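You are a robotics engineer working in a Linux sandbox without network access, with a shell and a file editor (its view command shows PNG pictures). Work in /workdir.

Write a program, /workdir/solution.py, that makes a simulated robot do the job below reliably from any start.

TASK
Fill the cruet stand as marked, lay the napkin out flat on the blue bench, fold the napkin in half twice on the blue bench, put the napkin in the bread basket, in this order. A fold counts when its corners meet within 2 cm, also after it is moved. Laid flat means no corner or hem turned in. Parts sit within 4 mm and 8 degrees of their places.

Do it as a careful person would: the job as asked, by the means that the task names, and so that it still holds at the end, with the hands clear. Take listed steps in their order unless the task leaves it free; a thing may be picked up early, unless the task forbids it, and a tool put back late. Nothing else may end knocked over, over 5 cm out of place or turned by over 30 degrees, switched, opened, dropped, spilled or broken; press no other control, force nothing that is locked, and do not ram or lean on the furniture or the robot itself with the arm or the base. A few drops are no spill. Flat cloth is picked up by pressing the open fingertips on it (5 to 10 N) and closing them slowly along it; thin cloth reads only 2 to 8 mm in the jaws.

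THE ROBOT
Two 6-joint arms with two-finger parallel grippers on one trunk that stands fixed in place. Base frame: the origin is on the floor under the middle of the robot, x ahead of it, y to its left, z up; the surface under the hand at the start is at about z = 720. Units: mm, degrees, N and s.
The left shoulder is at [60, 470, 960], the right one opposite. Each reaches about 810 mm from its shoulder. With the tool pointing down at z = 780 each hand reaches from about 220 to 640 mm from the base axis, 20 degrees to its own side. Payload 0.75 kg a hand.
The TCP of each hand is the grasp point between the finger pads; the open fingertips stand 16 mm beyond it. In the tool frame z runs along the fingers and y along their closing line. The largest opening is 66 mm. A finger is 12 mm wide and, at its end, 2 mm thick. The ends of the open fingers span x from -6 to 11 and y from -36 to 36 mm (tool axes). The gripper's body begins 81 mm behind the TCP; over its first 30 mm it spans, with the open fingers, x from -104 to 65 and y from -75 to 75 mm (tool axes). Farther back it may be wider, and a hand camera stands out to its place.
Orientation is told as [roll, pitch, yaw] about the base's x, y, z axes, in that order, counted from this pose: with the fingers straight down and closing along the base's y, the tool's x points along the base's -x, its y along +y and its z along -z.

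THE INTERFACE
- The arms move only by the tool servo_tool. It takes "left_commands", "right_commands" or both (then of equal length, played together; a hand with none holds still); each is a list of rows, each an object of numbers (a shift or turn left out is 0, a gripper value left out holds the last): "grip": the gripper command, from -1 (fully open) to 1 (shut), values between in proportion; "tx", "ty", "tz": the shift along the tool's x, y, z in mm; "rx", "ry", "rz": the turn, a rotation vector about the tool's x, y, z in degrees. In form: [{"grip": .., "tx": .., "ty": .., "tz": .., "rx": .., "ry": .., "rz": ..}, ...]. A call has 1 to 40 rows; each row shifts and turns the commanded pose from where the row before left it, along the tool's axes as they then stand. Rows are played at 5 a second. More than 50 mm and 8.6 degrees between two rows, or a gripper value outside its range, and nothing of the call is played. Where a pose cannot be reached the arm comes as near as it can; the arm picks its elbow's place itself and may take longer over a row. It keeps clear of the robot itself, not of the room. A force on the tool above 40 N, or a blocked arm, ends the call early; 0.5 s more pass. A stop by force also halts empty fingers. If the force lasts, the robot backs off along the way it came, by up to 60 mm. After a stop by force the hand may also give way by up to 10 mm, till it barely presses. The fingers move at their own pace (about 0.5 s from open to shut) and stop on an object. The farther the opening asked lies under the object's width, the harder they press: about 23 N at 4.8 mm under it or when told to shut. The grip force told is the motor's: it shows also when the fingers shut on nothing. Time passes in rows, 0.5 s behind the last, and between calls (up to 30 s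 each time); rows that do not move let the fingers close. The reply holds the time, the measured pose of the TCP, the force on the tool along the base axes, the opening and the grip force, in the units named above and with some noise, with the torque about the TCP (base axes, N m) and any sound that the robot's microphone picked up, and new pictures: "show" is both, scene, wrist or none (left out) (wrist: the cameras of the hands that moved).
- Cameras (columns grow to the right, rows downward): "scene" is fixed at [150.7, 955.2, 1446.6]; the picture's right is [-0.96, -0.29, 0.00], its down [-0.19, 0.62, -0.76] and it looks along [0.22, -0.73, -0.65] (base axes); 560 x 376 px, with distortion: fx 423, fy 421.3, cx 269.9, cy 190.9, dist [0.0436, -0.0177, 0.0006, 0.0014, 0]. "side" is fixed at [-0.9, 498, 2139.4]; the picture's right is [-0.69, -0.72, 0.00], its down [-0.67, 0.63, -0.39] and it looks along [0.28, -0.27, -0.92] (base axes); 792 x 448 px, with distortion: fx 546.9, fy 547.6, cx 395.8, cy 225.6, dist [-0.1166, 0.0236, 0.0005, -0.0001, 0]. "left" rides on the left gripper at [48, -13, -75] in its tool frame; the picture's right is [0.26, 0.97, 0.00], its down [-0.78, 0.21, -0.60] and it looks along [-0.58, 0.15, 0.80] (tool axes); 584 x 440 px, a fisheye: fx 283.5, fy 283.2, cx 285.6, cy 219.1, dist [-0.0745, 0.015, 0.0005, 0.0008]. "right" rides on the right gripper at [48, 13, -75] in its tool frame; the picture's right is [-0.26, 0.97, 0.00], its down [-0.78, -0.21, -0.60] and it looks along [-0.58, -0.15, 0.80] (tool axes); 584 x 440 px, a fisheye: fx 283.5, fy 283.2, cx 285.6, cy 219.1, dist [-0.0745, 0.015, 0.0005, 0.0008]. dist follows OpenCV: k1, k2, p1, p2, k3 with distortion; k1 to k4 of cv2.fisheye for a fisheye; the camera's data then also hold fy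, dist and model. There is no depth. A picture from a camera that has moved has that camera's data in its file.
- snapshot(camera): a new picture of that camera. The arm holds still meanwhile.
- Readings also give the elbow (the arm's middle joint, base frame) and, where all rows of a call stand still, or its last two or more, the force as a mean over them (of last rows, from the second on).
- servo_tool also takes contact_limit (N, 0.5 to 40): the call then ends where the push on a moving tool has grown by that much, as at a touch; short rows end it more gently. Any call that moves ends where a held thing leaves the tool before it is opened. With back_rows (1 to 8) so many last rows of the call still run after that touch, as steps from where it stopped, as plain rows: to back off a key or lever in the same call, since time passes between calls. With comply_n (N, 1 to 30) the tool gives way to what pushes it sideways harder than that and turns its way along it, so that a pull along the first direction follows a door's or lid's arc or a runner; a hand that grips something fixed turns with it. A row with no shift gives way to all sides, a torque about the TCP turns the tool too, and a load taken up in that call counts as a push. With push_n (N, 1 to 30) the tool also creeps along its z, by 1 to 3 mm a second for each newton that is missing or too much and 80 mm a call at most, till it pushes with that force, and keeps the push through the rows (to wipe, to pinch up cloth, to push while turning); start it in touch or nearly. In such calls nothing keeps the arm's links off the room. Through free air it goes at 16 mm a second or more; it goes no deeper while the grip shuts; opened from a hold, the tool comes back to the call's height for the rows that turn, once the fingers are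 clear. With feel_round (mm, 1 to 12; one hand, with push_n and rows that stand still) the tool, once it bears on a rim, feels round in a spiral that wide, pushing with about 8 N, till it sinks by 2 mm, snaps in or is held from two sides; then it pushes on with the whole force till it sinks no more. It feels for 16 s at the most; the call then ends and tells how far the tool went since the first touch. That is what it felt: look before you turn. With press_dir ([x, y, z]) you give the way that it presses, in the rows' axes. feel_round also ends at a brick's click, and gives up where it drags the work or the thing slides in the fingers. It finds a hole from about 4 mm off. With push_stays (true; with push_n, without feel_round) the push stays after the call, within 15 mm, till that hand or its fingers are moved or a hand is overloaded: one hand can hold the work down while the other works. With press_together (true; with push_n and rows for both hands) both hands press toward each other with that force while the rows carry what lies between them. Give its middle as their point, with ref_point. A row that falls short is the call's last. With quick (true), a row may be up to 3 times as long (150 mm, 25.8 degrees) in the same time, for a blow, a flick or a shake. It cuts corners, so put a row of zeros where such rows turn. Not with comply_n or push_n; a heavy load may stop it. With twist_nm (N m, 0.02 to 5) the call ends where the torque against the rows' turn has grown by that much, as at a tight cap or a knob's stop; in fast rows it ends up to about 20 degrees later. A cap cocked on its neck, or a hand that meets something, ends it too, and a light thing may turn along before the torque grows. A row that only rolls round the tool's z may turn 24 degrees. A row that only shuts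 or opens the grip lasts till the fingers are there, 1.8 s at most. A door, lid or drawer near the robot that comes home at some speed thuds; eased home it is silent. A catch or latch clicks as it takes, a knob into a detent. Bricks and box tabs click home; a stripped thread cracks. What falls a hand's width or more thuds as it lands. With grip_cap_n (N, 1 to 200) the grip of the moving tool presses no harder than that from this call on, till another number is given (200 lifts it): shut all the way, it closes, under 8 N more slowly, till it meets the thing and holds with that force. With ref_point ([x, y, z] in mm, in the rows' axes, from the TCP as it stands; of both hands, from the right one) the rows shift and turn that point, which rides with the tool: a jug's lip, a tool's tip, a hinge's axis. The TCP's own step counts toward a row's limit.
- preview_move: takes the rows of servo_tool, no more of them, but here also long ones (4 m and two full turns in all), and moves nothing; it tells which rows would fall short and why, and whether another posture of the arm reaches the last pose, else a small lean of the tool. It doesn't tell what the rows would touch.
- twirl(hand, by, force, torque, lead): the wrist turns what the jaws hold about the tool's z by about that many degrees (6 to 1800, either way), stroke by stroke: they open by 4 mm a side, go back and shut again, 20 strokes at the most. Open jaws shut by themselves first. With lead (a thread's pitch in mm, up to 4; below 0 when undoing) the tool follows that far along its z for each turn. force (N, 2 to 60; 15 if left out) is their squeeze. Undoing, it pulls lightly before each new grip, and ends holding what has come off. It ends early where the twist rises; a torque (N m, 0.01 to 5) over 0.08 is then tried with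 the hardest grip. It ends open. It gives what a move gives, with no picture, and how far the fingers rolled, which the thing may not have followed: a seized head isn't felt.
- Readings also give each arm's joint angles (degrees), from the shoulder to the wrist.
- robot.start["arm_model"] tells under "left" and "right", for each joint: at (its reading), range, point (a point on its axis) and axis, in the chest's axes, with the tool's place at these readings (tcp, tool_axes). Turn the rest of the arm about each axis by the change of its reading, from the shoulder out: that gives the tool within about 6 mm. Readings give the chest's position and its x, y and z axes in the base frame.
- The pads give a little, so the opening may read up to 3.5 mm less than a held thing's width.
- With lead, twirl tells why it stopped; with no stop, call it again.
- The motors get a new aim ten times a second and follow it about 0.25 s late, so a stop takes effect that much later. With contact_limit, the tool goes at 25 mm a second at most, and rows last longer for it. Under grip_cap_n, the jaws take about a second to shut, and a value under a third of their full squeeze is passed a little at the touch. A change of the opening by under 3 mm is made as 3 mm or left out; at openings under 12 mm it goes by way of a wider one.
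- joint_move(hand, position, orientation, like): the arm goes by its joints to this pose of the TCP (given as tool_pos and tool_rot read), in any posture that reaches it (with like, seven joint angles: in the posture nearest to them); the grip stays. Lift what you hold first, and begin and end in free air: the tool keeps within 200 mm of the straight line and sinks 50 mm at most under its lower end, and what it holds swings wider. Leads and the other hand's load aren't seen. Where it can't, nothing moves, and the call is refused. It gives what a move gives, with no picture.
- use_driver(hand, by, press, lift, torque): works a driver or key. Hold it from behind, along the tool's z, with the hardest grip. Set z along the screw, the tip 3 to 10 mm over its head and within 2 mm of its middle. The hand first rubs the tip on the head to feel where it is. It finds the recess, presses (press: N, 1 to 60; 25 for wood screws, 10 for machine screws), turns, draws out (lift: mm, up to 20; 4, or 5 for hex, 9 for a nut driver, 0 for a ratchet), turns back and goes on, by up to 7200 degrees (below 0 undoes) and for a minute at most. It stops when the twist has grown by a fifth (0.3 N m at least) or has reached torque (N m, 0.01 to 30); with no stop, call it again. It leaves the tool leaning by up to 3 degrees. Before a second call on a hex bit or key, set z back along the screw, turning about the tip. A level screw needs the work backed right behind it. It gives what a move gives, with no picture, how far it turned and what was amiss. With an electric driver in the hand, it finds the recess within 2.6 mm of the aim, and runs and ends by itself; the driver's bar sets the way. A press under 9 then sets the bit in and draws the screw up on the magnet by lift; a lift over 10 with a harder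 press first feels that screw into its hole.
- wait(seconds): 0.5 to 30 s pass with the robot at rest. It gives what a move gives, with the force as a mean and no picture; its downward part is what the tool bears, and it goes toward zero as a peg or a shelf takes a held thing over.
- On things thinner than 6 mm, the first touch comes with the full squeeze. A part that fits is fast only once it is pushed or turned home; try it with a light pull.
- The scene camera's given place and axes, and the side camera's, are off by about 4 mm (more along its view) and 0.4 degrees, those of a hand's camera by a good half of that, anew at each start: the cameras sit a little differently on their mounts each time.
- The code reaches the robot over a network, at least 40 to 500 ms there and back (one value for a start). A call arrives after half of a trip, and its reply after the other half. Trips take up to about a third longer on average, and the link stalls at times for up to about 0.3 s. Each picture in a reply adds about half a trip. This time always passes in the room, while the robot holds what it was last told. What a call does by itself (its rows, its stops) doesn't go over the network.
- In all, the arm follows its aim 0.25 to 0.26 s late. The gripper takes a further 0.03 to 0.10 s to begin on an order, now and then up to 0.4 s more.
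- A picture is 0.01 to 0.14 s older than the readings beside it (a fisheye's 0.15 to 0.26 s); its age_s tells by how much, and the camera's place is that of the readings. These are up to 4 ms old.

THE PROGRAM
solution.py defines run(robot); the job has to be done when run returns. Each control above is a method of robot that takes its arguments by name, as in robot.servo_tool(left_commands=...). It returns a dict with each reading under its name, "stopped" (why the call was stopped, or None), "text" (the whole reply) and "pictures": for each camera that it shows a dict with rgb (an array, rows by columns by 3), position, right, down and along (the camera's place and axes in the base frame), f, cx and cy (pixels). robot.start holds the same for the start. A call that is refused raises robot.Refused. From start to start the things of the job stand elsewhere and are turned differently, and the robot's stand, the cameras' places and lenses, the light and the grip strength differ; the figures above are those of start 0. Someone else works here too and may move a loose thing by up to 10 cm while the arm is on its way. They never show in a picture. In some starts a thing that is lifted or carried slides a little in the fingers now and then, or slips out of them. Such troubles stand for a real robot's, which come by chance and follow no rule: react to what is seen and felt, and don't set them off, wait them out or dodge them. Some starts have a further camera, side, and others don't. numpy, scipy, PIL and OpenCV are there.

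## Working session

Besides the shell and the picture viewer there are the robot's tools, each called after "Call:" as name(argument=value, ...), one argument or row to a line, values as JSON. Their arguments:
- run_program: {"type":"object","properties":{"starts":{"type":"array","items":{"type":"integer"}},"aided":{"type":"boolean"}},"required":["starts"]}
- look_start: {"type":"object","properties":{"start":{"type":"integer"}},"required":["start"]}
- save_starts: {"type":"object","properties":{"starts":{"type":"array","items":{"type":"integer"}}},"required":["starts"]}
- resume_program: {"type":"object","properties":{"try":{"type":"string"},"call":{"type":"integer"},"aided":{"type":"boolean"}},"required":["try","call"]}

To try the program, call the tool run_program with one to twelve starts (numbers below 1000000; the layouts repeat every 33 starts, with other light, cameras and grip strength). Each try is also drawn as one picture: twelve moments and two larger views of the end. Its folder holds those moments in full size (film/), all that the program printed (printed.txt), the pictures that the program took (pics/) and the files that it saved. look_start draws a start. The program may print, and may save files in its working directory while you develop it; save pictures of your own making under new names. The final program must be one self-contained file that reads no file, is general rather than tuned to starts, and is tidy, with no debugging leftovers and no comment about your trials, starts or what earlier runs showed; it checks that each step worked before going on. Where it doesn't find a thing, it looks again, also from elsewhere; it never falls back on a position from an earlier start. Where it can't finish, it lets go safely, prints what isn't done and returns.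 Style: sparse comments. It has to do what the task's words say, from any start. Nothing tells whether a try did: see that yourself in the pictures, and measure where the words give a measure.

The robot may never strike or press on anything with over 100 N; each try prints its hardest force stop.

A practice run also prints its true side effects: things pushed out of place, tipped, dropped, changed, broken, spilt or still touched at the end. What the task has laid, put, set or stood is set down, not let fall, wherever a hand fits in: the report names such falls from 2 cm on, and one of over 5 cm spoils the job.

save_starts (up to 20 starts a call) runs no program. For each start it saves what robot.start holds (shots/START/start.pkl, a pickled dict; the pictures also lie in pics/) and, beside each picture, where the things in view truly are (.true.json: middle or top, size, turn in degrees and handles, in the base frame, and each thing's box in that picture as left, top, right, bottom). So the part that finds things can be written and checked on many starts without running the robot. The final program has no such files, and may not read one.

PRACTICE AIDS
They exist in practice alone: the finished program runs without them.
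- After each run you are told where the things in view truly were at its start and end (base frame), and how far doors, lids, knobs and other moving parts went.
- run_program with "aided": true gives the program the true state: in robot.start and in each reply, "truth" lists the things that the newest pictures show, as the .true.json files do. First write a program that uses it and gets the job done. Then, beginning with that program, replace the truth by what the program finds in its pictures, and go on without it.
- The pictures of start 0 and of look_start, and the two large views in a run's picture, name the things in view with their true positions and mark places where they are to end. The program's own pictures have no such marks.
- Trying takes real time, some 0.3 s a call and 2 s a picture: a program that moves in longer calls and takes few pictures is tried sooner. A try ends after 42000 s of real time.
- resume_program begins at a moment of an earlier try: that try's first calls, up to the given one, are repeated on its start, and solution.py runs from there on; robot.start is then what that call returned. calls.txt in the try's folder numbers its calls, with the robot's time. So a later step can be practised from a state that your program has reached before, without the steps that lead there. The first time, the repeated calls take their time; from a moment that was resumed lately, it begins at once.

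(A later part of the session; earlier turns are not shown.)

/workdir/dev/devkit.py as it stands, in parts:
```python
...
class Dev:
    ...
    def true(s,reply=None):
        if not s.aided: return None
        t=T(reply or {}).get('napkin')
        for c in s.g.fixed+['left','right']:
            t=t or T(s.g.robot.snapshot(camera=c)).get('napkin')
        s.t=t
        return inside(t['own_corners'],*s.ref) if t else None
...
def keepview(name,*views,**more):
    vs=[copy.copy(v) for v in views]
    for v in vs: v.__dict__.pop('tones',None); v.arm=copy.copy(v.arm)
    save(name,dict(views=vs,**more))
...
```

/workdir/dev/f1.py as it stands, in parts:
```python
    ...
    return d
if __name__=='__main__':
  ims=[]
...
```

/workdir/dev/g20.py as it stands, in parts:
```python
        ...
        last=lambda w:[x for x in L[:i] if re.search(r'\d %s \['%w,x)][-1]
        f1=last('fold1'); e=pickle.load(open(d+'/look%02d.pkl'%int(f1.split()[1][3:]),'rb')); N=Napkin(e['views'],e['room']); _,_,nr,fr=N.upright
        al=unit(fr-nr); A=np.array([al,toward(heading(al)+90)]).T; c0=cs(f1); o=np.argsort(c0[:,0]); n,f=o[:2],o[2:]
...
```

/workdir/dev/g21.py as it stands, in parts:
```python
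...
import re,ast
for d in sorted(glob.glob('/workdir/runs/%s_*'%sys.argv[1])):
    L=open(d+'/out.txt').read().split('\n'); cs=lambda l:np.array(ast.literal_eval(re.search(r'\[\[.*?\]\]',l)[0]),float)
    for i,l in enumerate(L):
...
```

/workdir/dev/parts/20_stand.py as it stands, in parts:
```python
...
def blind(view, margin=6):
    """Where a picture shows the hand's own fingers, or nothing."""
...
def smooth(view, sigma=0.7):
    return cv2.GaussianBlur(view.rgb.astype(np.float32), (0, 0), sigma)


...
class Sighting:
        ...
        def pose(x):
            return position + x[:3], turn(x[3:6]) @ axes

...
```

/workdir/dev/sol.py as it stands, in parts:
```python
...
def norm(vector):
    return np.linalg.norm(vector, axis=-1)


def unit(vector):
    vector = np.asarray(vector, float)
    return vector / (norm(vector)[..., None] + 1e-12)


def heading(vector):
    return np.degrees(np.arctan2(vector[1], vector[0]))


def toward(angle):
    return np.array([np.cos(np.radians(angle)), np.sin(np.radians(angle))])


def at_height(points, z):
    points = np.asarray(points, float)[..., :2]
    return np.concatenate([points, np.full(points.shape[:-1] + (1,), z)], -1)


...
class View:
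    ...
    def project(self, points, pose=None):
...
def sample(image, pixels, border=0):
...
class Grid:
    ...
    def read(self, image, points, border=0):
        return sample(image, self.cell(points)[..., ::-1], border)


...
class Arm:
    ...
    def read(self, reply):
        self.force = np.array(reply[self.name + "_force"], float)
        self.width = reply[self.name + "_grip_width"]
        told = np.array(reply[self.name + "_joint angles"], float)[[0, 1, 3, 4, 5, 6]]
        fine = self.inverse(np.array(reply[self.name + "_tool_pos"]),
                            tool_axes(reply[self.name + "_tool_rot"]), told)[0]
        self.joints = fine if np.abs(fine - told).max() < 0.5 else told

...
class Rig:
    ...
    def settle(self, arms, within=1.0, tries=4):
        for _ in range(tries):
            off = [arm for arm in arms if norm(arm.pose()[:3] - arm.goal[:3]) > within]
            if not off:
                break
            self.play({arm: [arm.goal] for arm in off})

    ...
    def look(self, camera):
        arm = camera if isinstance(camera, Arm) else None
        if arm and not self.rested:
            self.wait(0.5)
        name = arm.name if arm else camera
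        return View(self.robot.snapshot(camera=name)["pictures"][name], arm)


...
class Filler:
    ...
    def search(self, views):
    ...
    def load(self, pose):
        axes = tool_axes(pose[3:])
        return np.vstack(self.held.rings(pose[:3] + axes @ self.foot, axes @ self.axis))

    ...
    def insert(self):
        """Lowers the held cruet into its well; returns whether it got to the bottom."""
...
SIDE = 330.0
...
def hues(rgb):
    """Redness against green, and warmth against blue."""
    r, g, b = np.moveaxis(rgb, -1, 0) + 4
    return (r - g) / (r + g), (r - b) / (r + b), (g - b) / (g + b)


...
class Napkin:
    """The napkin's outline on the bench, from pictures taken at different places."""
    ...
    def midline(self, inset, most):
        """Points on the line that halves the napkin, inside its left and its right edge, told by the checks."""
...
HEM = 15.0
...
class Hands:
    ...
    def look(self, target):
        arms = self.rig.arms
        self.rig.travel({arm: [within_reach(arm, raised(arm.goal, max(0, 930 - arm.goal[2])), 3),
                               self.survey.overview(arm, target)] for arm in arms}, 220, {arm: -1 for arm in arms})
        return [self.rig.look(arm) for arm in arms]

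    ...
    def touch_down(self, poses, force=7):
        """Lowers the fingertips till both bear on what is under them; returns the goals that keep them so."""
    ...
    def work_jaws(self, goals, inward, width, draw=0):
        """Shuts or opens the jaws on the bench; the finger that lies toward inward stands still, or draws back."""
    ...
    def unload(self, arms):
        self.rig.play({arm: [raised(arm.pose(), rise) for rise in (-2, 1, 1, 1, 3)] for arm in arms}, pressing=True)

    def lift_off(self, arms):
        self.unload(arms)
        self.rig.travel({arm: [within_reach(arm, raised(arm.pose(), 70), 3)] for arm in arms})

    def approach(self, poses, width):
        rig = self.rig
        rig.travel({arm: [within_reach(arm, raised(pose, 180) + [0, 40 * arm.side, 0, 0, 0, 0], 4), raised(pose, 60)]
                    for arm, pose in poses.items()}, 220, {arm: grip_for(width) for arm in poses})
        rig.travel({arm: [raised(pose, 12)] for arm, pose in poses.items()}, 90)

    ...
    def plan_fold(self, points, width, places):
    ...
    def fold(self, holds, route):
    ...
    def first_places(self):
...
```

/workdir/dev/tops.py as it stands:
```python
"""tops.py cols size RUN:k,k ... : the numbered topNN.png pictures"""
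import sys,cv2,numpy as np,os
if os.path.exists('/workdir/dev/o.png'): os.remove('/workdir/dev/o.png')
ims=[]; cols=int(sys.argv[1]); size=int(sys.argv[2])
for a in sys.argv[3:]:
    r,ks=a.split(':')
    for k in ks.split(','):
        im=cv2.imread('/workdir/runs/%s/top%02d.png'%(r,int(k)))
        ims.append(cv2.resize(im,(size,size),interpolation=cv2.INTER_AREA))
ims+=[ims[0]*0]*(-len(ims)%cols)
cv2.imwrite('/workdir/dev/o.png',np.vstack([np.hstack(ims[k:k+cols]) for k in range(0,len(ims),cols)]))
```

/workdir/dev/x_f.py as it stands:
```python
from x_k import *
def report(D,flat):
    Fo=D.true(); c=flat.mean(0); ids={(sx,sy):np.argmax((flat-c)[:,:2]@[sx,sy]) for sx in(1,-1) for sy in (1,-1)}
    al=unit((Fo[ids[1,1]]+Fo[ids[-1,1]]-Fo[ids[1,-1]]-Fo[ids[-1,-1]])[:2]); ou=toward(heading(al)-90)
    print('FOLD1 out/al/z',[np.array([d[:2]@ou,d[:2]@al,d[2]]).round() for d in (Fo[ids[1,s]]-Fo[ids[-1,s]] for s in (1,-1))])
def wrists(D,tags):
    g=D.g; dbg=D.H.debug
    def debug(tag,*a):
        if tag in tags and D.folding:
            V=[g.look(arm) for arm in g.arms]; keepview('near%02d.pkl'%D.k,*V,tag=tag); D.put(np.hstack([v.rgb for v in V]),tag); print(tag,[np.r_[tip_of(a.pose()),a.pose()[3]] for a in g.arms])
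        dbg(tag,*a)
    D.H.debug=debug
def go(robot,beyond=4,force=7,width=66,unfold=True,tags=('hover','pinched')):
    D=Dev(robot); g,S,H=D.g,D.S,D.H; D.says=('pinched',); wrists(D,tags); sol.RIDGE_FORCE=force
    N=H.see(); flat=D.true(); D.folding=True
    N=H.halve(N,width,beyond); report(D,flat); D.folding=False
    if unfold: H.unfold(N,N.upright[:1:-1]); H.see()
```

View /workdir/dev/o.png

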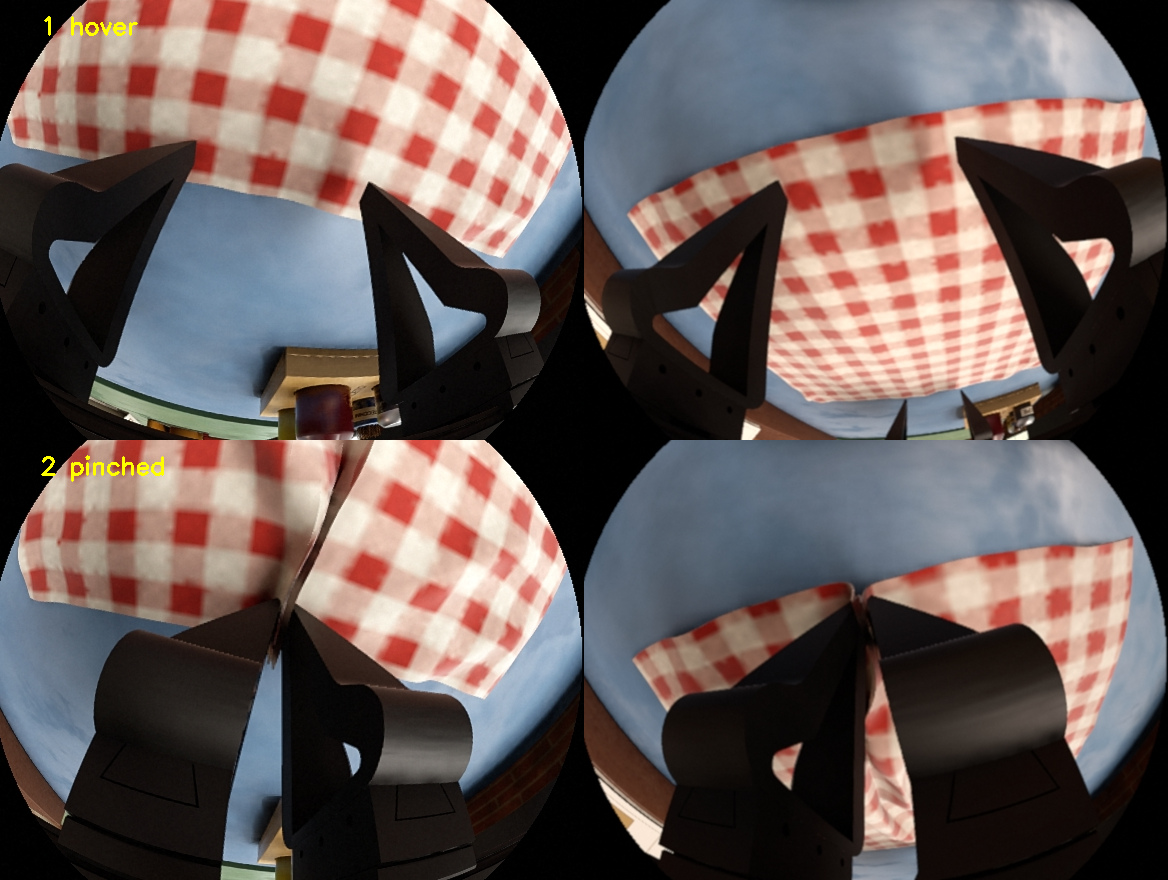

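```bash
cd /workdir/dev; sed -n 84,185p parts/10_base.py; sed -n 305,398p parts/10_base.py; cat /workdir/runs/121_start34/printed.txt | head -30
```

```text
def raised(pose, height):
    return np.asarray(pose, float) + [0, 0, height, 0, 0, 0]


# ---------------------------------------------------------------- cameras

class View:
    """A picture with its camera's pose; a hand's picture follows that arm's calibration."""

    def __init__(self, picture, arm=None):
        self.rgb = np.asarray(picture["rgb"])
        self.focal = np.array([picture["f"], picture.get("fy", picture["f"])], float)
        self.middle = np.array([picture["cx"], picture["cy"]], float)
        self.dist = np.array(picture.get("dist", np.zeros(5)), float)
        self.fisheye = picture.get("model") == "fisheye"
        axes = np.array([picture["right"], picture["down"], picture["along"]], float).T
        self.told = np.array(picture["position"], float), Rotation.from_matrix(axes).as_matrix()
        self.arm = arm
        self.position, self.axes = self.told
        if arm:
            self.joints, self.width = arm.joints.copy(), arm.width
            self.told_tool = arm.forward(self.joints)
            self.update()

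    def pose_with(self, errors):
        p0, r0 = self.told_tool
        p1, r1 = self.arm.frame(self.joints, errors)
        return (p1 + r1 @ (r0.T @ (self.told[0] - p0) + errors[6:9]),
                r1 @ turn(errors[9:12]) @ r0.T @ self.told[1])

    def update(self):
        if self.arm:
            self.position, self.axes = self.pose_with(self.arm.errors)
            self.tool = self.arm.frame(self.joints)
        return self

    def project(self, points, pose=None):
        position, axes = pose or (self.position, self.axes)
        local = (np.asarray(points, float) - position) @ axes
        xy, z, k = local[..., :2], local[..., 2:], self.dist
        if self.fisheye:
            radius = norm(xy)[..., None] + 1e-9
            angle = np.minimum(np.arctan2(radius, z), 1.6)
            s = angle ** 2
            flat = xy / radius * angle * (1 + s * (k[0] + s * (k[1] + s * (k[2] + s * k[3]))))
        else:
            xy = np.clip(xy / np.maximum(z, 1), -1.6, 1.6)
            s = np.sum(xy ** 2, -1, keepdims=True)
            flat = (xy * (1 + s * (k[0] + s * (k[1] + s * k[4])))
                    + 2 * xy.prod(-1, keepdims=True) * k[[2, 3]] + (s + 2 * xy ** 2) * k[[3, 2]])
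        return flat * self.focal + self.middle

    def rays(self, pixels):
        flat = (np.asarray(pixels, float) - self.middle) / self.focal
        k, seen = self.dist, norm(flat)[..., None] + 1e-9
        true = seen
        for _ in range(8):
            s = true ** 2
            true = seen / (1 + s * (k[0] + s * (k[1] + (s * (k[2] + s * k[3]) if self.fisheye else 0))))
        angle = true if self.fisheye else np.arctan(true)
        return np.concatenate([flat / seen * np.sin(angle), np.cos(angle)], -1) @ self.axes.T

    def on_plane(self, pixels, z):
        rays = self.rays(pixels)
        return self.position + rays * ((z - self.position[2]) / np.minimum(rays[..., 2:], -1e-3))


def sample(image, pixels, border=0):
    grid = np.asarray(pixels, np.float32)
    shape = grid.shape[:-1]
    count = int(np.prod(shape))
    flat = np.zeros((-(-count // 1024) * 1024, 2), np.float32)
    flat[:count] = grid.reshape(-1, 2)
    values = cv2.remap(image, flat.reshape(-1, 1024, 2), None, cv2.INTER_LINEAR, borderValue=(border,) * 4)
    return values.reshape((-1,) + image.shape[2:])[:count].reshape(shape + image.shape[2:])


def disc(radius):
    return cv2.getStructuringElement(cv2.MORPH_ELLIPSE, (2 * int(radius) + 1,) * 2)


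class Grid:
    """A level raster: rows run along x, columns along y."""

    def __init__(self, low, high, step):
        self.low, self.step = np.array(low, float), step
        self.shape = tuple(np.ceil((np.array(high) - self.low) / step).astype(int))
        self.points = self.point(np.stack(np.indices(self.shape), -1))

    def point(self, cell):
        return self.low + np.asarray(cell) * self.step

    def cell(self, point):
        return (np.asarray(point)[..., :2] - self.low) / self.step

    def read(self, image, points, border=0):
        return sample(image, self.cell(points)[..., ::-1], border)


# ---------------------------------------------------------------- arms

class Arm:
            states.append((self.inverse(position, axes, q)[0], run))
        return rows, states


def grip_for(width):
    return float(np.clip(1 - width / 33.0, -1, 1))


class Rig:
    def __init__(self, robot):
        self.robot = robot
        self.left, self.right = Arm(robot.start, "left"), Arm(robot.start, "right")
        self.arms = [self.left, self.right]
        self.fixed = [name for name in ("side", "scene") if name in robot.start["pictures"]]
        self.rested = True

    def other(self, arm):
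        return self.right if arm is self.left else self.left

    def note(self, reply):
        self.reply, self.rested = reply, False
        for arm in self.arms:
            arm.read(reply)
        return reply["stopped"]

    def play(self, paths, grips=None, pressing=False, **options):
        """Plays equally long lists of poses, one a row; returns why it was stopped, or None."""
        first, count = 0, len(next(iter(paths.values())))
        grips = {arm: np.broadcast_to((grips or {}).get(arm, arm.grip), count) for arm in paths}
        while first < count:
            last = first + int(np.ceil((count - first) / np.ceil((count - first) / 40)))
            commands, states = {}, {}
            for arm, path in paths.items():
                commands[arm.name + "_commands"], states[arm] = arm.rows(path[first:last], grips[arm][first:last])
            stopped = self.note(self.robot.servo_tool(**commands, **options))
            cut = re.search(r"(?:the arm can:|stopped in) row (\d+)", self.reply["text"])
            if cut:
                last = min(last, first + max(1, int(cut[1])))
            for arm, path in paths.items():
                (arm.command, run), arm.goal = states[arm][last - first - 1], np.array(path[last - 1])
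                arm.grip = float(grips[arm][last - 1])
                if stopped or cut and norm(arm.pose()[:3] - arm.goal[:3]) > 12:
                    arm.command, arm.goal = arm.joints - arm.lag(arm.joints)[0], arm.pose()
                elif not pressing:
                    known = np.where(np.abs(run) > 1, np.sign(run), 0)
                    arm.assume(np.clip(arm.drag(), np.where(known > 0, 0.8, -1.2), np.where(known < 0, -0.8, 1.2)))
            # bunched cloth that settles in the jaws is told as lost
            if stopped and not ("left the tool" in stopped and all(1 < arm.width < 12 for arm in paths)):
                return stopped
            if any(norm(arm.goal[:3] - path[last - 1][:3]) > 60 for arm, path in paths.items()):
                return "out of reach"
            first = last
        return None

    def move(self, routes, speed=170, grips=None, **options):
        """Moves the arms together along straight lines through their waypoints."""
        routes = {arm: np.vstack([arm.goal, np.atleast_2d(route)]) for arm, route in routes.items()}
        paths = {arm: [] for arm in routes}
        for leg in range(len(next(iter(routes.values()))) - 1):
            steps = np.array([route[leg + 1] - route[leg] for route in routes.values()])
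            count = int(max(norm(steps[:, :3]).max() / (speed / 5), norm(steps[:, 3:]).max() / 7)) + 1
            for (arm, route), step in zip(routes.items(), steps):
                paths[arm] += [route[leg] + step * (k + 1) / count for k in range(count)]
        return self.play(paths, grips, **options)

    def travel(self, routes, speed=170, grips=None):
        stopped = self.move(routes, speed, grips)
        if stopped:
            raise Mishap("an arm was stopped on its way: " + stopped)

    def settle(self, arms, within=1.0, tries=4):
        for _ in range(tries):
            off = [arm for arm in arms if norm(arm.pose()[:3] - arm.goal[:3]) > within]
            if not off:
                break
            self.play({arm: [arm.goal] for arm in off})

    def set_grip(self, grips, rows=2, **options):
        commands = {}
        for arm, grip in grips.items():
            commands[arm.name + "_commands"] = [{"grip": float(g)} for g in np.linspace(arm.grip, grip, rows + 1)[1:]]
            arm.grip = grip
        return self.note(self.robot.servo_tool(**commands, **options))

    def wait(self, seconds):
        self.note(self.robot.wait(seconds=seconds))
        self.rested = True

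    def look(self, camera):
        arm = camera if isinstance(camera, Arm) else None
        if arm and not self.rested:
            self.wait(0.5)
        name = arm.name if arm else camera
        return View(self.robot.snapshot(camera=name)["pictures"][name], arm)
 676 pic0 look [[323, -207, 1], [654, -181, 2], [629, 148, 2], [297, 127, 1]] 0.99 top 9 shear 0.4 333 332
   seen 1.016 [332. 336. 333. 330.] -1.1 [2. 4. 2. 3.] [4. 3.] [9, 14, 15, 12] 
midline [-0.1 -1.7] [1.6 1.5]
fold (array([409.8,  59.8]), 5, array([-0.1,  1. ]), 60) [(95, 0), (95, 0)]
hover [array([465.8, 123.1, 730.7,   0.1]), array([ 493.1, -177.3,  735.2,   -0.2])]
pinch [(2.5, array([462.4, 120.4, 722.8])), (2.8, array([ 489.5, -178.2,  721.2]))]
pinched [array([462.2, 120.7, 723. ,  -0.5]), array([ 489.4, -178.4,  721.4,   -0. ])]
 707 pinched [[353, -209, 1], [624, -183, 2], [598, 147, 2], [327, 127, 1]] 0.83 top 22 shear -0.3 272 334
[2.5, 2.8]
 731 pic3 fold1 [[253, -88, 1], [258, -92, 3], [588, -58, 7], [587, -62, 7]] 0.48 top 24 gaps [6, 4]
   seen 0.481 [334. 156. 337. 156.]  [3. 3. 2. 7.] [5. 5.] [16, 14, 21, 18] [157. 157.]
FOLD1 out/al/z [array([-4.,  1.,  0.]), array([3., 5., 2.])]
pinch [(2.2, array([293.6, -43.4, 724.2])), (1.7, array([536.8, -23.3, 724.6]))]
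span 268.0 [2.2, 1.4]
OFF left 762.9 [ 651.3  139.9 1034.6   43.3    6.7 -134.7] [-1.4 -1.5 11.9  0.5  0.2 -0.2] 20 left joints allow a turn about the tool's z of: [60.0, -280.0] / right joints allow a turn about the tool's z of: [100.0, -250.0]
unfold 2
 787 pic4 look [[311, 23, 1], [239, 173, 2], [254, -156, 1], [307, -119, 2]] 0.49 top 44 gaps [64]
   seen 0.507 [171. 298. 181. 343.]  [ 4.  2. 17. 13.] [14.  5.] [14, 14, 46, 17] 
```

```bash
cd /workdir/dev; grep -n "def blind" -A16 parts/20_stand.py; grep -n "def smooth" -A6 parts/*.py | head -12; grep -n "def tip_of" -A4 parts/*.py; grep -n "TOUCH_Z =" parts/*.py; cat > x_g.py <<'E'
from x_f import *
def wave(view,start,way,inward,reach=(14,73),z=721):
    t=np.arange(*reach,1.); P=at_height(start+t[:,None,None]*way+np.arange(-10,30,2.)[:,None]*inward,z); px=view.project(P)
    rgb=sample(smooth(view,.5),px); red,warm,_=hues(rgb); ok=(warm>0)&(rgb[...,0]>60)&(sample(blind(view),px,1)==0)
    tt=np.broadcast_to(t[:,None],ok.shape)[ok]; A=np.c_[np.cos(2*np.pi*tt/CHECK),np.sin(2*np.pi*tt/CHECK),np.eye(ok.shape[1])[np.nonzero(ok)[1]]]
    c=np.linalg.lstsq(A,red[ok],rcond=None)[0]; return c[1]+1j*c[0],ok.mean()
def sides(view):
    p,R=view.tool; tip=(p+16*R[:,2])[:2]; way=unit(R[:2,1])*np.sign(R[0,1]); inward=toward(heading(way)+90); inward*=-np.sign(tip[1]*inward[1])
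    (a,na),(b,nb)=wave(view,tip,way,inward),wave(view,tip,-way,inward); mm=lambda w:round(float(np.angle(w)/2/np.pi*CHECK),1)
    return 'far %5.1f near %5.1f asym %5.1f (%.2f %.2f)'%(mm(a),mm(-b),mm(-a/b),na,nb)
def trial(robot,beyonds=((0,0),(8,8),(-4,-4),(4,4)),force=7,width=66,finish=True):
    D=Dev(robot); g,S,H=D.g,D.S,D.H; N=H.see(); first=D.true()
    for k,bs in enumerate(beyonds):
        if k: N=H.see()
        flat=D.true(); c=flat.mean(0); ids={(sx,sy):np.argmax((flat-c)[:,:2]@[sx,sy]) for sx in(1,-1) for sy in (1,-1)}
        points=N.midline(HEM,14); w=toward(heading(points[0]-points[1])-90); points+=np.array(bs)[:,None]*w
        holds,route=H.plan_fold(points,width,H.first_places()); poses={h.arm:h.pose(h.point) for h in holds}; still={a:np.zeros(2) for a in g.arms}
        def tell(tag):
            V=[g.look(a) for a in g.arms]; keepview('near%02d.pkl'%D.k,*V,tag=tag); D.put(np.hstack([v.rgb for v in V]),tag); print(bs,tag,' | '.join(map(sides,V)),[a.width for a in g.arms])
        H.approach(poses,width); g.settle(g.arms,1.5,3); goals=H.touch_down(poses,force); tell('down')
        H.work_jaws(goals,still,0); tell('shut'); P=D.true()
        print('   gathers',[(round((flat[ids[1,s]]-P[ids[1,s]])[:2]@w),round((P[ids[-1,s]]-flat[ids[-1,s]])[:2]@w)) for s in (1,-1)])
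        if k<len(beyonds)-1 or not finish: H.work_jaws(goals,still,66); H.lift_off(g.arms)
    if finish:
        H.unload(poses); H.pinch=lambda *a:None; D.says=('start','laid'); H.fold(holds,route); H.see('fold1'); report(D,first)
if __name__=='__main__':
    for k in (1,2):
        for v in pickle.load(open('/workdir/runs/121_start34/near%02d.pkl'%k,'rb'))['views']: print(k,sides(v))
E
python3 x_g.py; cat > /workdir/solution.py <<'E'
import sys; sys.path.insert(0,'/workdir/dev')
from x_g import *
def run(robot): trial(robot)
E
```

```text
17:def blind(view, margin=6):
18-    """Where a picture shows the hand's own fingers, or nothing."""
19-    mask = np.zeros(view.rgb.shape[:2], np.uint8)
20-    if view.arm:
21-        position, axes = view.tool
22-        for sign in (1, -1):
23-            sections = finger_outline(view.width, sign)
24-            for a, b in zip(sections, sections[1:]):
25-                steps = np.linspace(a, b, 4)
26-                for k in range(3):
27-                    paint_hull(mask, view, steps[k:k + 2].reshape(-1, 3) @ axes.T + position)
28-        mask[norm(np.stack(np.indices(mask.shape)[::-1], -1) - view.middle) > view.focal[0]] = 1
29-        mask[int(view.middle[1] + 0.62 * view.focal[1]):] = 1
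30-        mask = cv2.dilate(mask, disc(margin))
31-    mask[:2] = mask[-2:] = mask[:, :2] = mask[:, -2:] = 1
32-    return mask
33-
parts/20_stand.py:54:def smooth(view, sigma=0.7):
parts/20_stand.py-55-    return cv2.GaussianBlur(view.rgb.astype(np.float32), (0, 0), sigma)
parts/20_stand.py-56-
parts/20_stand.py-57-
parts/20_stand.py-58-def circle(count):
parts/20_stand.py-59-    angles = np.linspace(0, 2 * np.pi, count, endpoint=False)
parts/20_stand.py-60-    return np.stack([np.cos(angles), np.sin(angles), np.zeros(count)], -1)
--
parts/70_cloth.py:449:    def smooth_out(self, napkin, way):
parts/70_cloth.py-450-        """Draws the far hem outward or the near one inward, and its corners apart."""
parts/70_cloth.py-451-        far_left, near_left, near_right, far_right = napkin.upright
parts/70_cloth.py-452-        ends = np.array([far_left, far_right] if way > 0 else [near_left, near_right])
parts/30_room.py:146:def tip_of(pose):
parts/30_room.py-147-    return pose[:3] + TIP * tool_axes(pose[3:])[:, 2]
parts/30_room.py-148-
parts/30_room.py-149-
parts/30_room.py-150-def tipped(tip, axes, yaw):
parts/30_room.py:6:TOUCH_Z = BENCH_Z + 3
1 far   2.8 near  -2.7 asym   5.5 (0.77 0.75)
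1 far   4.0 near  -5.2 asym   9.2 (0.55 0.51)
2 far  -1.2 near  -2.9 asym   1.6 (0.96 0.85)
2 far  -0.3 near  -2.1 asym   1.8 (0.36 0.60)
```

Call:
resume_program(
  try="120_start34",
  call=481,
  aided=true,
)

```text
start 34: the program ran to its end; ended at 866 s after 117 calls; force stops 0; side effects: none; picture: runs/122_start34/film.png
truly, at the start (base frame, mm): cruet stand middle [269.0, 304.0, 798.0], turned -81.0 degrees; oil flask middle [443.0, 280.0, 783.0], turned -5.0 degrees; vinegar flask middle [529.0, 405.0, 783.0], turned 166.0 degrees; salt shaker middle [552.0, 35.0, 752.0], turned 97.0 degrees; pepper shaker middle [425.0, 163.0, 752.0], turned -55.0 degrees; toothpick pot middle [415.0, 430.0, 753.0], turned -29.0 degrees; napkin middle [404.0, -35.0, 739.0], its own corners [[337.0, -41.0, 721.0], [445.0, -125.0, 722.0], [393.0, 58.0, 746.0], [335.0, 75.0, 721.0]], 20% lying open; blue bench top [440.0, -40.0, 720.0], turned -90.0 degrees; bread basket top [355.0, -360.0, 726.0], turned -90.0 degrees; bread basket middle [355.0, -360.0, 735.0], turned -90.0 degrees
truly, at the end (base frame, mm): cruet stand middle [323.0, 342.0, 798.0], turned -81.0 degrees; oil flask middle [343.0, 389.0, 791.0], turned -12.0 degrees; vinegar flask middle [357.0, 303.0, 791.0], turned -98.0 degrees; salt shaker middle [278.0, 391.0, 760.0], turned 81.0 degrees; pepper shaker middle [296.0, 280.0, 760.0], turned -26.0 degrees; toothpick pot middle [288.0, 336.0, 761.0], turned 32.0 degrees; napkin middle [413.0, 23.0, 724.0], its own corners [[237.0, -46.0, 721.0], [268.0, -75.0, 722.0], [594.0, -23.0, 721.0], [574.0, -51.0, 730.0]], 49% lying open; blue bench top [440.0, -40.0, 720.0], turned -90.0 degrees; bread basket top [383.0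, -370.0, 726.0], turned -89.0 degrees; bread basket middle [383.0, -370.0, 735.0], turned -89.0 degrees
1 -1.7] [1.6 1.6]
fold (array([409.8,  59.8]), 5, array([-0.1,  1. ]), 60) [(-85, 0), (95, 0)]
(0, 0) down far  -4.5 near   4.0 asym  -8.5 (0.41 0.40) | far  -3.5 near   3.4 asym  -6.9 (0.43 0.40) [65.8, 65.5]
(0, 0) shut far  -2.1 near  -0.8 asym  -1.3 (0.37 0.64) | far  -3.5 near   2.1 asym  -5.6 (0.34 0.59) [2.2, 2.0]
   gathers [(28, 29), (26, 33)]
 715 pic3 look [[348, -207, 1], [642, -178, 2], [620, 143, 3], [322, 126, 1]] 0.88 top 21 shear -0.2 297 328
   seen 0.914 [299. 332. 304. 330.] 0.0 [4. 6. 5. 6.] [5. 4.] [10, 13, 14, 14] 
midline [8.4 0.8] [1.3 1.1]
fold (array([409.8,  59.8]), 5, array([-0.1,  1. ]), 60) [(96, 0), (96, 0)]
(8, 8) down far   9.7 near   4.0 asym   5.7 (0.69 0.65) | far   7.3 near  -1.8 asym   9.1 (0.42 0.32) [66.1, 65.8]
(8, 8) shut far   1.5 near  -1.6 asym   3.0 (0.95 0.84) | far  11.2 near  -1.2 asym  12.4 (0.35 0.58) [2.2, 2.2]
   gathers [(19, 9), (23, 13)]
 757 pic6 look [[359, -208, 1], [643, -179, 2], [623, 143, 2], [329, 127, 1]] 0.87 top 22 shear -0.1 290 329
   seen 0.900 [291. 332. 301. 332.] -0.1 [5. 5. 6. 7.] [6. 4.] [12, 14, 14, 13] 
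midline [-7.3  4.4] [1.1 0.2]
fold (array([409.8,  59.8]), 5, array([-0.1,  1. ]), 60) [(92, 0), (92, 0)]
(-4, -4) down far -13.4 near   8.4 asym   7.5 (0.69 0.64) | far   4.6 near  -1.2 asym   5.8 (0.40 0.40) [65.8, 65.5]
(-4, -4) shut far  13.6 near  -3.8 asym -11.9 (0.94 0.82) | far   3.2 near  -3.8 asym   7.0 (0.29 0.50) [3.1, 9.0]
   gathers [(30, 4), (24, 20)]
 803 pic9 look [[358, -205, 1], [630, -184, 2], [630, 139, 2], [332, 126, 1]] 0.85 top 25 shear -1.0 286 327
   seen 0.881 [275. 333. 305. 331.] 0.8 [3. 2. 8. 7.] [7. 6.] [12, 13, 14, 14] 
midline [6.  6.5] [0.6 0.3]
fold (array([409.8,  59.8]), 5, array([-0.1,  1. ]), 60) [(92, 0), (92, 0)]
(4, 4) down far  10.0 near   8.9 asym   1.1 (0.69 0.66) | far   3.0 near   4.3 asym  -1.3 (0.36 0.40) [66.1, 66.1]
(4, 4) shut far  11.4 near   0.1 asym  11.3 (0.93 0.83) | far   1.3 near   6.7 asym  -5.4 (0.34 0.58) [2.5, 2.2]
   gathers [(28, 12), (10, 32)]
[2.5, 2.2]
 839 start [[249, -139, 57], [285, -156, 14], [602, -82, 64], [580, -104, 26]] 0.12 top 180 gaps [58, 49]
 843 laid [[241, -52, 1], [278, -93, 2], [604, -23, 1], [578, -57, 12]] 0.45 top 39 gaps [54, 44]
 863 pic12 fold1 [[240, -47, 1], [271, -77, 2], [597, -27, 1], [577, -55, 10]] 0.49 top 29 gaps [42, 35]
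   seen 0.499 [341. 152. 343. 168.]  [19. 11.  7. 10.] [17.  8.] [51, 10, 14, 13] [166. 154.]
FOLD1 out/al/z [array([-27.,  22.,  -9.]), array([31., 29.,  1.])]
```

```bash
cd /workdir/dev; cat > g22.py <<'E'
from devkit import *
import re,ast
cs=lambda l:np.array(ast.literal_eval(re.search(r'\[\[.*?\]\]',l)[0]),float)
def cases(runs=('093','102','120')):
  for r in runs:
    for d in sorted(glob.glob('/workdir/runs/%s_*'%r)):
        L=[l for l in open(d+'/out.txt').read().split('\n') if re.search(r'pic\d+ \w+ \[\[',l)]
        for a,b in zip(L,L[1:]):
            if ' look ' in a and ' fold1 ' in b:
                ld=lambda l:pickle.load(open(d+'/look%02d.pkl'%int(l.split()[1][3:]),'rb'))
                yield d[14:].replace('start','')+':'+b.split()[1][3:],ld(a),ld(b)
def offsets(flat,Fo):
    c=flat.mean(0); ids={(sx,sy):np.argmax((flat-c)[:,:2]@[sx,sy]) for sx in(1,-1) for sy in (1,-1)}
    al=unit((Fo[ids[1,1]]+Fo[ids[-1,1]]-Fo[ids[1,-1]]-Fo[ids[-1,-1]])[:2]); ou=toward(heading(al)-90)
    return np.array([[d[:2]@ou,d[:2]@al,d[2]] for d in (Fo[ids[1,s]]-Fo[ids[-1,s]] for s in (1,-1))]),[ids[k] for k in ((1,1),(-1,1),(-1,-1),(1,-1))]
if __name__=='__main__':
    X=[]
    for name,a,b in cases():
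        o,ids=offsets(a['oc'],b['oc']); N=Napkin(a['views'],a['room'])
        with contextlib.redirect_stdout(io.StringIO()): m=N.midline(HEM,14)
        w=unit(m[0]-m[1]); pr=lambda c:np.array([(c[0]-c[1])[:2]@w,(c[3]-c[2])[:2]@w])
        tips=np.array([t[0] for t in N.tips]); tips=tips[[np.argmin(norm(tips-c)) for c in N.upright]]
        one=[pr(Napkin([v],a['room']).upright) for v in a['views']]
        print('%-10s'%name,'out',o[:,0].round(),'al',o[:,1].round(),'true',pr(a['oc'][ids]).round(),'frame',pr(N.upright).round(),'tips',pr(tips).round(),'z',(a['oc'][ids,2]-720).round(),'%.3f'%(N.area/SIDE**2),'GAP',norm(o).max().round())
        X+=list(np.c_[o[:,1],pr(a['oc'][ids]),pr(N.upright),pr(tips)])
    X=np.array(X); X=X[np.abs(X[:,0])<30]; print(np.corrcoef(X.T)[0]*100,X.std(0),(X-X[:,:1]).std(0),(X-X[:,:1]).mean(0))
E
python3 g22.py
```

```text
Traceback (most recent call last):
  File "/workdir/dev/g22.py", line 19, in <module>
    o,ids=offsets(a['oc'],b['oc']); N=Napkin(a['views'],a['room'])
                                      ~~~~~~^^^^^^^^^^^^^^^^^^^^^^
  File "/workdir/dev/sol.py", line 1861, in __init__
    masks, shown, reds = map(np.array, zip(*(cloth_in(view, grid, room, z) for view in views)))
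                                       ~~~^^^^^^^^^^^^^^^^^^^^^^^^^^^^^^^^^^^^^^^^^^^^^^^^^^^^
  File "/workdir/dev/sol.py", line 1861, in <genexpr>
    masks, shown, reds = map(np.array, zip(*(cloth_in(view, grid, room, z) for view in views)))
                                             ~~~~~~~~^^^^^^^^^^^^^^^^^^^^^
  File "/workdir/dev/sol.py", line 1807, in cloth_in
    hidden = room.hidden(view, 4)
  File "/workdir/dev/sol.py", line 749, in hidden
    for points in cruet.rings(foot, self.lying.get(cruet, UP), 2) if cruet is not but else ():
                                    ^^^^^^^^^^
AttributeError: 'Room' object has no attribute 'lying'
```

```bash
cd /workdir/dev; sed -i 's/^import re,ast$/import re,ast\nRoom.lying={}/' g22.py; python3 g22.py
```

```text
093_19:8   out [-13.   2.] al [6. 4.] true [-4. -7.] frame [-0.  4.] tips [-3.  1.] z [1. 3. 9. 2.] 0.981 GAP 14.0
093_19:24  out [6. 8.] al [-4. -3.] true [-6. -3.] frame [-12.  -3.] tips [-13.  -1.] z [7. 1. 7. 1.] 0.994 GAP 8.0
093_22:9   out [-1.  3.] al [-15.  -6.] true [-9. -7.] frame [-10. -13.] tips [ -7. -12.] z [12.  3.  7.  6.] 1.007 GAP 19.0
093_27:12  out [ 4. -0.] al [-4. -4.] true [ 0. -1.] frame [-2. -3.] tips [1. 1.] z [ 2.  1. 11.  1.] 0.999 GAP 6.0
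102_24:19  out [  5. -10.] al [-6. -4.] true [-1.  0.] frame [-4.  2.] tips [-7. -2.] z [2. 1. 1. 1.] 1.011 GAP 12.0
102_25:5   out [288. 286.] al [0. 0.] true [-0. -0.] frame [-7. -6.] tips [-6. -6.] z [1. 1. 1. 2.] 1.007 GAP 288.0
102_25:7   out [8. 2.] al [-3. -0.] true [-1.  0.] frame [-5. -5.] tips [-5. -6.] z [1. 1. 1. 2.] 1.007 GAP 8.0
102_25:38  out [22. 14.] al [-19. -27.] true [-5. -4.] frame [-8. -2.] tips [-7. -2.] z [ 5.  1. 11.  1.] 1.009 GAP 31.0
102_29:13  out [ -1. -18.] al [-8.  3.] true [-7. -5.] frame [1. 2.] tips [-3. -2.] z [ 1.  1.  1. 11.] 0.979 GAP 21.0
102_29:46  out [-4. -6.] al [-7.  1.] true [-10.  -3.] frame [1. 9.] tips [-5.  3.] z [ 4.  2.  5. 12.] 0.979 GAP 20.0
102_31:7   out [7. 4.] al [0. 2.] true [22.  4.] frame [13. -1.] tips [17.  3.] z [1. 1. 1. 1.] 0.994 GAP 7.0
102_31:46  out [ 4. 13.] al [-14. -14.] true [-13.  -7.] frame [-15.  -8.] tips [-14. -12.] z [22.  6.  2.  1.] 1.003 GAP 23.0
102_32:5   out [29.  7.] al [-2.  4.] true [-1.  2.] frame [ 4. -5.] tips [1. 3.] z [1. 1. 7. 1.] 0.987 GAP 30.0
120_34:7   out [ 6. 22.] al [2. 6.] true [-7. -1.] frame [-2. -9.] tips [-4. -3.] z [2. 1. 1. 2.] 1.016 GAP 22.0
120_34:27  out [5. 5.] al [-7. -4.] true [-0. -2.] frame [2. 4.] tips [-0.  3.] z [ 1.  3. 10.  3.] 1.011 GAP 9.0
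120_34:61  out [7. 4.] al [-3. -6.] true [-4. -7.] frame [-2.  0.] tips [-5. -8.] z [1. 3. 9. 6.] 0.989 GAP 8.0
120_36:30  out [14. 16.] al [-11.  -3.] true [-3. -4.] frame [-5. -4.] tips [-1. -2.] z [ 9.  3.  1. 10.] 0.991 GAP 20.0
120_36:56  out [-1. 10.] al [-8. -9.] true [-7. -9.] frame [-1. -5.] tips [-3. -7.] z [13.  1.  1.  7.] 0.998 GAP 16.0
120_37:45  out [14.  3.] al [-13. -13.] true [ 0. -8.] frame [-6. -7.] tips [-4. -9.] z [ 4.  8. 11.  4.] 1.007 GAP 21.0
120_37:70  out [9. 5.] al [1. 3.] true [-3.  3.] frame [-6.  6.] tips [-6.  1.] z [1. 1. 2. 1.] 0.994 GAP 12.0
120_40:8   out [23.  7.] al [-5. -3.] true [-2. -7.] frame [ -2. -16.] tips [ 3. -6.] z [2. 1. 2. 1.] 1.004 GAP 23.0
120_40:39  out [14. 18.] al [ -7. -17.] true [-3. -5.] frame [-2.  0.] tips [ 1. -0.] z [ 5.  1. 16.  4.] 0.990 GAP 25.0
120_43:22  out [ 2. -1.] al [5. 8.] true [14. 19.] frame [14. 16.] tips [14. 16.] z [6. 8. 2. 1.] 0.988 GAP 13.0
120_43:47  out [-3. -1.] al [ 6. 16.] true [11. 24.] frame [ 7. 19.] tips [11. 23.] z [1. 3. 3. 7.] 0.997 GAP 18.0
120_45:8   out [14.  3.] al [10.  1.] true [ 7. -9.] frame [  1. -18.] tips [  9. -13.] z [ 1.  8. 12.  1.] 1.006 GAP 17.0
120_45:32  out [-0. -2.] al [-14. -13.] true [-8. -8.] frame [-6.  1.] tips [-9. -5.] z [ 3.  3. 12.  1.] 1.000 GAP 15.0
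120_45:72  out [0. 9.] al [ 1. 10.] true [4. 4.] frame [10.  6.] tips [1. 7.] z [1. 5. 5. 4.] 1.011 GAP 15.0
[100.   59.6  47.2  57.9] [8.1 7.5 7.6 7.5] [0.  7.1 8.1 7.2] [0.  2.1 2.  2. ]
```

```bash
cd /workdir/dev; for s in 34 37 40 43 45; do echo == $s; grep -E "^tunnel|^under|^clamp|pic[0-9]+ fold" /workdir/runs/120_start$s/out.txt | cut -c1-110; done; python3 - <<'E'
import glob,pickle,sys
sys.path.insert(0,'/workdir/dev')
from devkit import *
for d in sorted(glob.glob('/workdir/runs/120_*')):
    print(d[-2:],[(int(f.split('scoop')[1][:-4]),pickle.load(open(f,'rb'))[0][:3]) for f in sorted(glob.glob(d+'/scoop*.pkl')) if pickle.load(open(f,'rb'))[2].arm.name=='right'])
E
```

```text
== 34
 735 pic7 fold1 [[255, -84, 1], [263, -106, 2], [592, -62, 4], [589, -56, 3]] 0.5 top 19 gaps [22, 6]
tunnel 11.0 5.25 [ nan  8.  -1.  -0.5  0.5  0.5  2.5  0.5 -1.  -1.  -0.5  0.   0. ]
tunnel 25.0 7.0 [8.5 8.  8.  7.5 7.  3.5 4.  6.  2.  0.5 0.5 0.5 0. ]
clamp [0.0, 0.0]
under [np.float64(1.0), np.float64(0.9476190476190476)]
 836 pic16 fold1 [[256, -90, 1], [276, -110, 9], [591, -60, 4], [589, -55, 3]] 0.5 top 18 gaps [29, 5]
1228 pic27 fold1 [[587, -58, 1], [580, -64, 3], [251, -89, 4], [255, -84, 1]] 0.47 top 37 gaps [9, 7]
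tunnel 33.0 6.5 [ nan  2.5  2.5  5.  10.5  7.5  3.   1.   0.5  0.  -0.5 -0.5  0. ]
clamp [1.7, 1.7]
under [np.float64(0.0), np.float64(0.0)]
1324 pic35 fold2 [[577, -66, 1], [571, -72, 1], [583, -66, 4], [577, -59, 13]] 0.25 top 33 gaps [8, 6, 13, 13,
clamp [2.8]
1801 pic61 fold1 [[585, -55, 1], [583, -62, 2], [250, -91, 4], [256, -87, 1]] 0.49 top 18 gaps [7, 8]
tunnel 40.0 6.0 [nan 5.5 4.5 2.5 4.  9.5 8.5 3.5 1.5 0.5 0.  0.  0. ]
clamp [1.7, 1.7]
under [np.float64(0.0), np.float64(0.08095238095238096)]
1902 pic69 fold2 [[581, -59, 1], [577, -67, 1], [586, -62, 1], [426, 70, 12]] 0.25 top 33 gaps [8, 5, 10]
== 37
 989 pic45 fold1 [[261, -93, 2], [273, -88, 0], [601, -36, 1], [590, -52, 9]] 0.48 top 34 gaps [13, 21]
tunnel 42.0 7.5 [ nan  0.5  1.   2.5  6.5  7.   8.5  5.   0.  -0.5 -1.  -1.  -1.5]
clamp [1.5, 1.9]
under [np.float64(0.0), np.float64(0.0)]
1083 pic53 fold2 [[601, -57, 3], [586, -44, 16], [603, -34, 1], [595, -55, 4]] 0.25 top 38 gaps [23, 23, 24, 6
clamp [2.5]
1567 pic70 fold1 [[587, -59, 1], [585, -50, 9], [260, -83, 1], [263, -88, 1]] 0.49 top 21 gaps [12, 5]
tunnel 35.0 6.0 [7.  6.  3.5 5.5 8.  7.5 6.5 3.5 1.  1.  1.  2.  3. ]
clamp [1.9, 1.5]
under [np.float64(0.0), np.float64(0.18571428571428572)]
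1662 pic78 fold2 [[581, -67, 1], [581, -56, 8], [475, 40, 4], [593, -50, 15]] 0.25 top 35 gaps [13, 25, 15]
== 40
 805 pic8 fold1 [[250, -83, 1], [248, -90, 2], [581, -77, 2], [584, -54, 1]] 0.5 top 22 gaps [7, 23]
tunnel 37.0 6.5 [ nan  2.5  2.5  4.5  7.5 11.   7.5  3.5  2.   1.5  1.   1.   0. ]
clamp [2.2, 2.2]
under [np.float64(0.0), np.float64(0.0)]
 903 pic16 fold2 [[577, -47, 4], [591, -35, 1], [583, -68, 2], [586, -45, 1]] 0.26 top 24 gaps [17, 21, 33, 9,
1572 pic39 fold1 [[588, -50, 5], [272, -71, 1], [257, -90, 5], [582, -65, 4]] 0.49 top 19 gaps [24, 16]
== 43
 857 pic22 fold1 [[251, -87, 1], [259, -85, 3], [590, -63, 13], [585, -61, 1]] 0.48 top 23 gaps [8, 13]
tunnel 43.0 6.0 [-2.  -2.5 -2.  -1.   0.   3.5  9.   3.  -0.5 -1.5 -1.5 -1.5 -2. ]
clamp [2.3, 2.2]
under [np.float64(0.0), np.float64(0.0)]
 950 pic30 fold2 [[600, -49, 3], [598, -48, 1], [580, -67, 11], [580, -67, 1]] 0.25 top 22 gaps [2, 28, 28, 26
clamp [8.6]
1330 pic47 fold1 [[251, -88, 2], [585, -61, 1], [591, -58, 3], [267, -86, 10]] 0.49 top 22 gaps [7, 17]
tunnel 12.0 3.5 [ nan  8.   1.  -0.5  1.   1.5  0.   0.   1.5  1.   0.  -0.5 -1. ]
tunnel 38.0 4.0 [ nan  7.  -1.5 -1.5  1.   7.   2.5  0.   1.   1.   0.  -1.  -1. ]
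1392 pic52 fold1 [[272, -94, 4], [582, -64, 1], [588, -61, 3], [286, -88, 8]] 0.47 top 22 gaps [7, 15]
tunnel 41.0 5.5 [-1.5 -5.  -4.5 -3.   0.   4.   9.5  2.5  1.  -0.5 -1.  -1.5 -2. ]
clamp [0.0, 2.0]
tunnel 77.0 6.0 [ nan 24.   2.   2.   1.5  1.   1.   1.5  2.5  4.   5.   8.   9. ]
tunnel 15.0 10.0 [ 2.5 22.5 13.   2.   3.5  8.  10.   5.5  3.5  3.5  3.5  4.   5. ]
clamp [2.3]
under [np.float64(0.0), np.float64(0.0)]
1529 pic61 fold2 [[597, -55, 7], [584, -63, 1], [590, -58, 1], [586, -72, 12]] 0.26 top 27 gaps [16, 9, 7, 20,
clamp [2.6]
== 45
 602 pic8 fold1 [[253, -71, 1], [254, -74, 3], [585, -52, 12], [574, -39, 8]] 0.5 top 15 gaps [3, 17]
tunnel 36.0 4.0 [nan 1.5 1.5 2.5 5.5 8.  3.5 2.  1.5 0.5 0.5 0.5 0.5]
tunnel 36.0 4.5 [ nan 15.5  2.   3.   6.5  9.   4.5  2.5  2.5  1.5  1.5  1.   1. ]
clamp [2.0, 1.7]
under [np.float64(0.0), np.float64(0.44285714285714284)]
 712 pic17 fold2 [[448, 21, 3], [581, -36, 13], [580, -55, 3], [567, -40, 3]] 0.26 top 29 gaps [21, 17, 19]
1174 pic32 fold1 [[591, -47, 1], [259, -74, 1], [246, -73, 2], [577, -48, 6]] 0.5 top 12 gaps [13, 14]
tunnel 12.0 7.0 [ nan  nan  1.   0.   0.5  2.5  7.5  3.   0.  -1.  -1.5 -1.5 -2. ]
tunnel 16.0 10.0 [ 2.5  nan 13.   1.5  1.   6.5  8.   2.   0.   0.  -0.5 -1.5 -2. ]
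1234 pic37 fold1 [[587, -51, 1], [277, -72, 1], [270, -72, 1], [573, -51, 6]] 0.49 top 22 gaps [7, 14]
tunnel 32.0 4.0 [14.  -0.5 -0.5  2.   7.   4.   1.   0.5  0.5  0.  -0.5 -0.5  0.5]
tunnel 11.0 7.0 [17.   9.   2.  -0.5  2.   7.   0.5 -1.  -1.  -1.  -0.5 -0.5  0. ]
1284 pic40 fold1 [[585, -52, 1], [286, -72, 1], [283, -72, 1], [572, -52, 6]] 0.48 top 27 gaps [3, 13]
2009 pic72 fold1 [[582, -46, 1], [261, -74, 8], [250, -66, 1], [581, -46, 1]] 0.48 top 21 gaps [15, 0]
tunnel 45.0 4.0 [nan 4.5 5.  3.  0.  1.5 4.5 4.  3.5 3.5 2.5 2.  0.5]
tunnel 43.0 3.0 [5.  6.  6.  2.  2.  4.5 5.  4.5 3.5 3.  2.5 1.  0.5]
2068 pic77 fold1 [[578, -50, 1], [272, -72, 1], [250, -63, 1], [576, -50, 1]] 0.48 top 21 gaps [23, 1]
tunnel 43.0 3.0 [4.5 6.  5.  4.  2.  3.5 4.5 4.  3.5 3.  2.  1.  0.5]
tunnel 37.0 6.0 [ nan  6.   2.5  4.   6.5 13.5  7.5  6.   4.   3.5  2.5  1.5  1. ]
clamp [1.7, 2.0]
under [np.float64(0.0), np.float64(0.0)]
2159 pic84 fold2 [[579, -51, 1], [561, -58, 19], [574, -45, 15], [576, -52, 1]] 0.24 top 23 gaps [26, 16, 18, 
clamp [3.2]
34 [(10, 'tun'), (11, 'tun'), (13, 'cla'), (15, 'lif'), (30, 'tun'), (32, 'cla'), (34, 'lif'), (38, 'cla'), (64, 'tun'), (66, 'cla'), (68, 'lif')]
36 [(33, 'tun'), (35, 'cla'), (39, 'lif'), (59, 'tun'), (60, 'tun')]
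37 [(48, 'tun'), (50, 'cla'), (52, 'lif'), (56, 'cla'), (73, 'tun'), (75, 'cla'), (77, 'lif')]
40 [(11, 'tun'), (13, 'cla'), (15, 'lif')]
43 [(25, 'tun'), (27, 'cla'), (29, 'lif'), (33, 'cla'), (50, 'tun'), (51, 'tun'), (53, 'tun'), (55, 'cla'), (60, 'lif'), (64, 'cla')]
45 [(11, 'tun'), (12, 'tun'), (14, 'cla'), (16, 'lif'), (35, 'tun'), (36, 'tun'), (38, 'tun'), (39, 'tun'), (75, 'tun'), (76, 'tun'), (78, 'tun'), (79, 'tun'), (81, 'cla'), (83, 'lif'), (87, 'cla')]
```

```bash
cd /workdir/dev; python3 tops.py 4 330 120_start34:10,30,64 120_start37:48,73 120_start43:25,50 120_start45:11,35,75 120_start36:33,59
```

```text
(no output)
```

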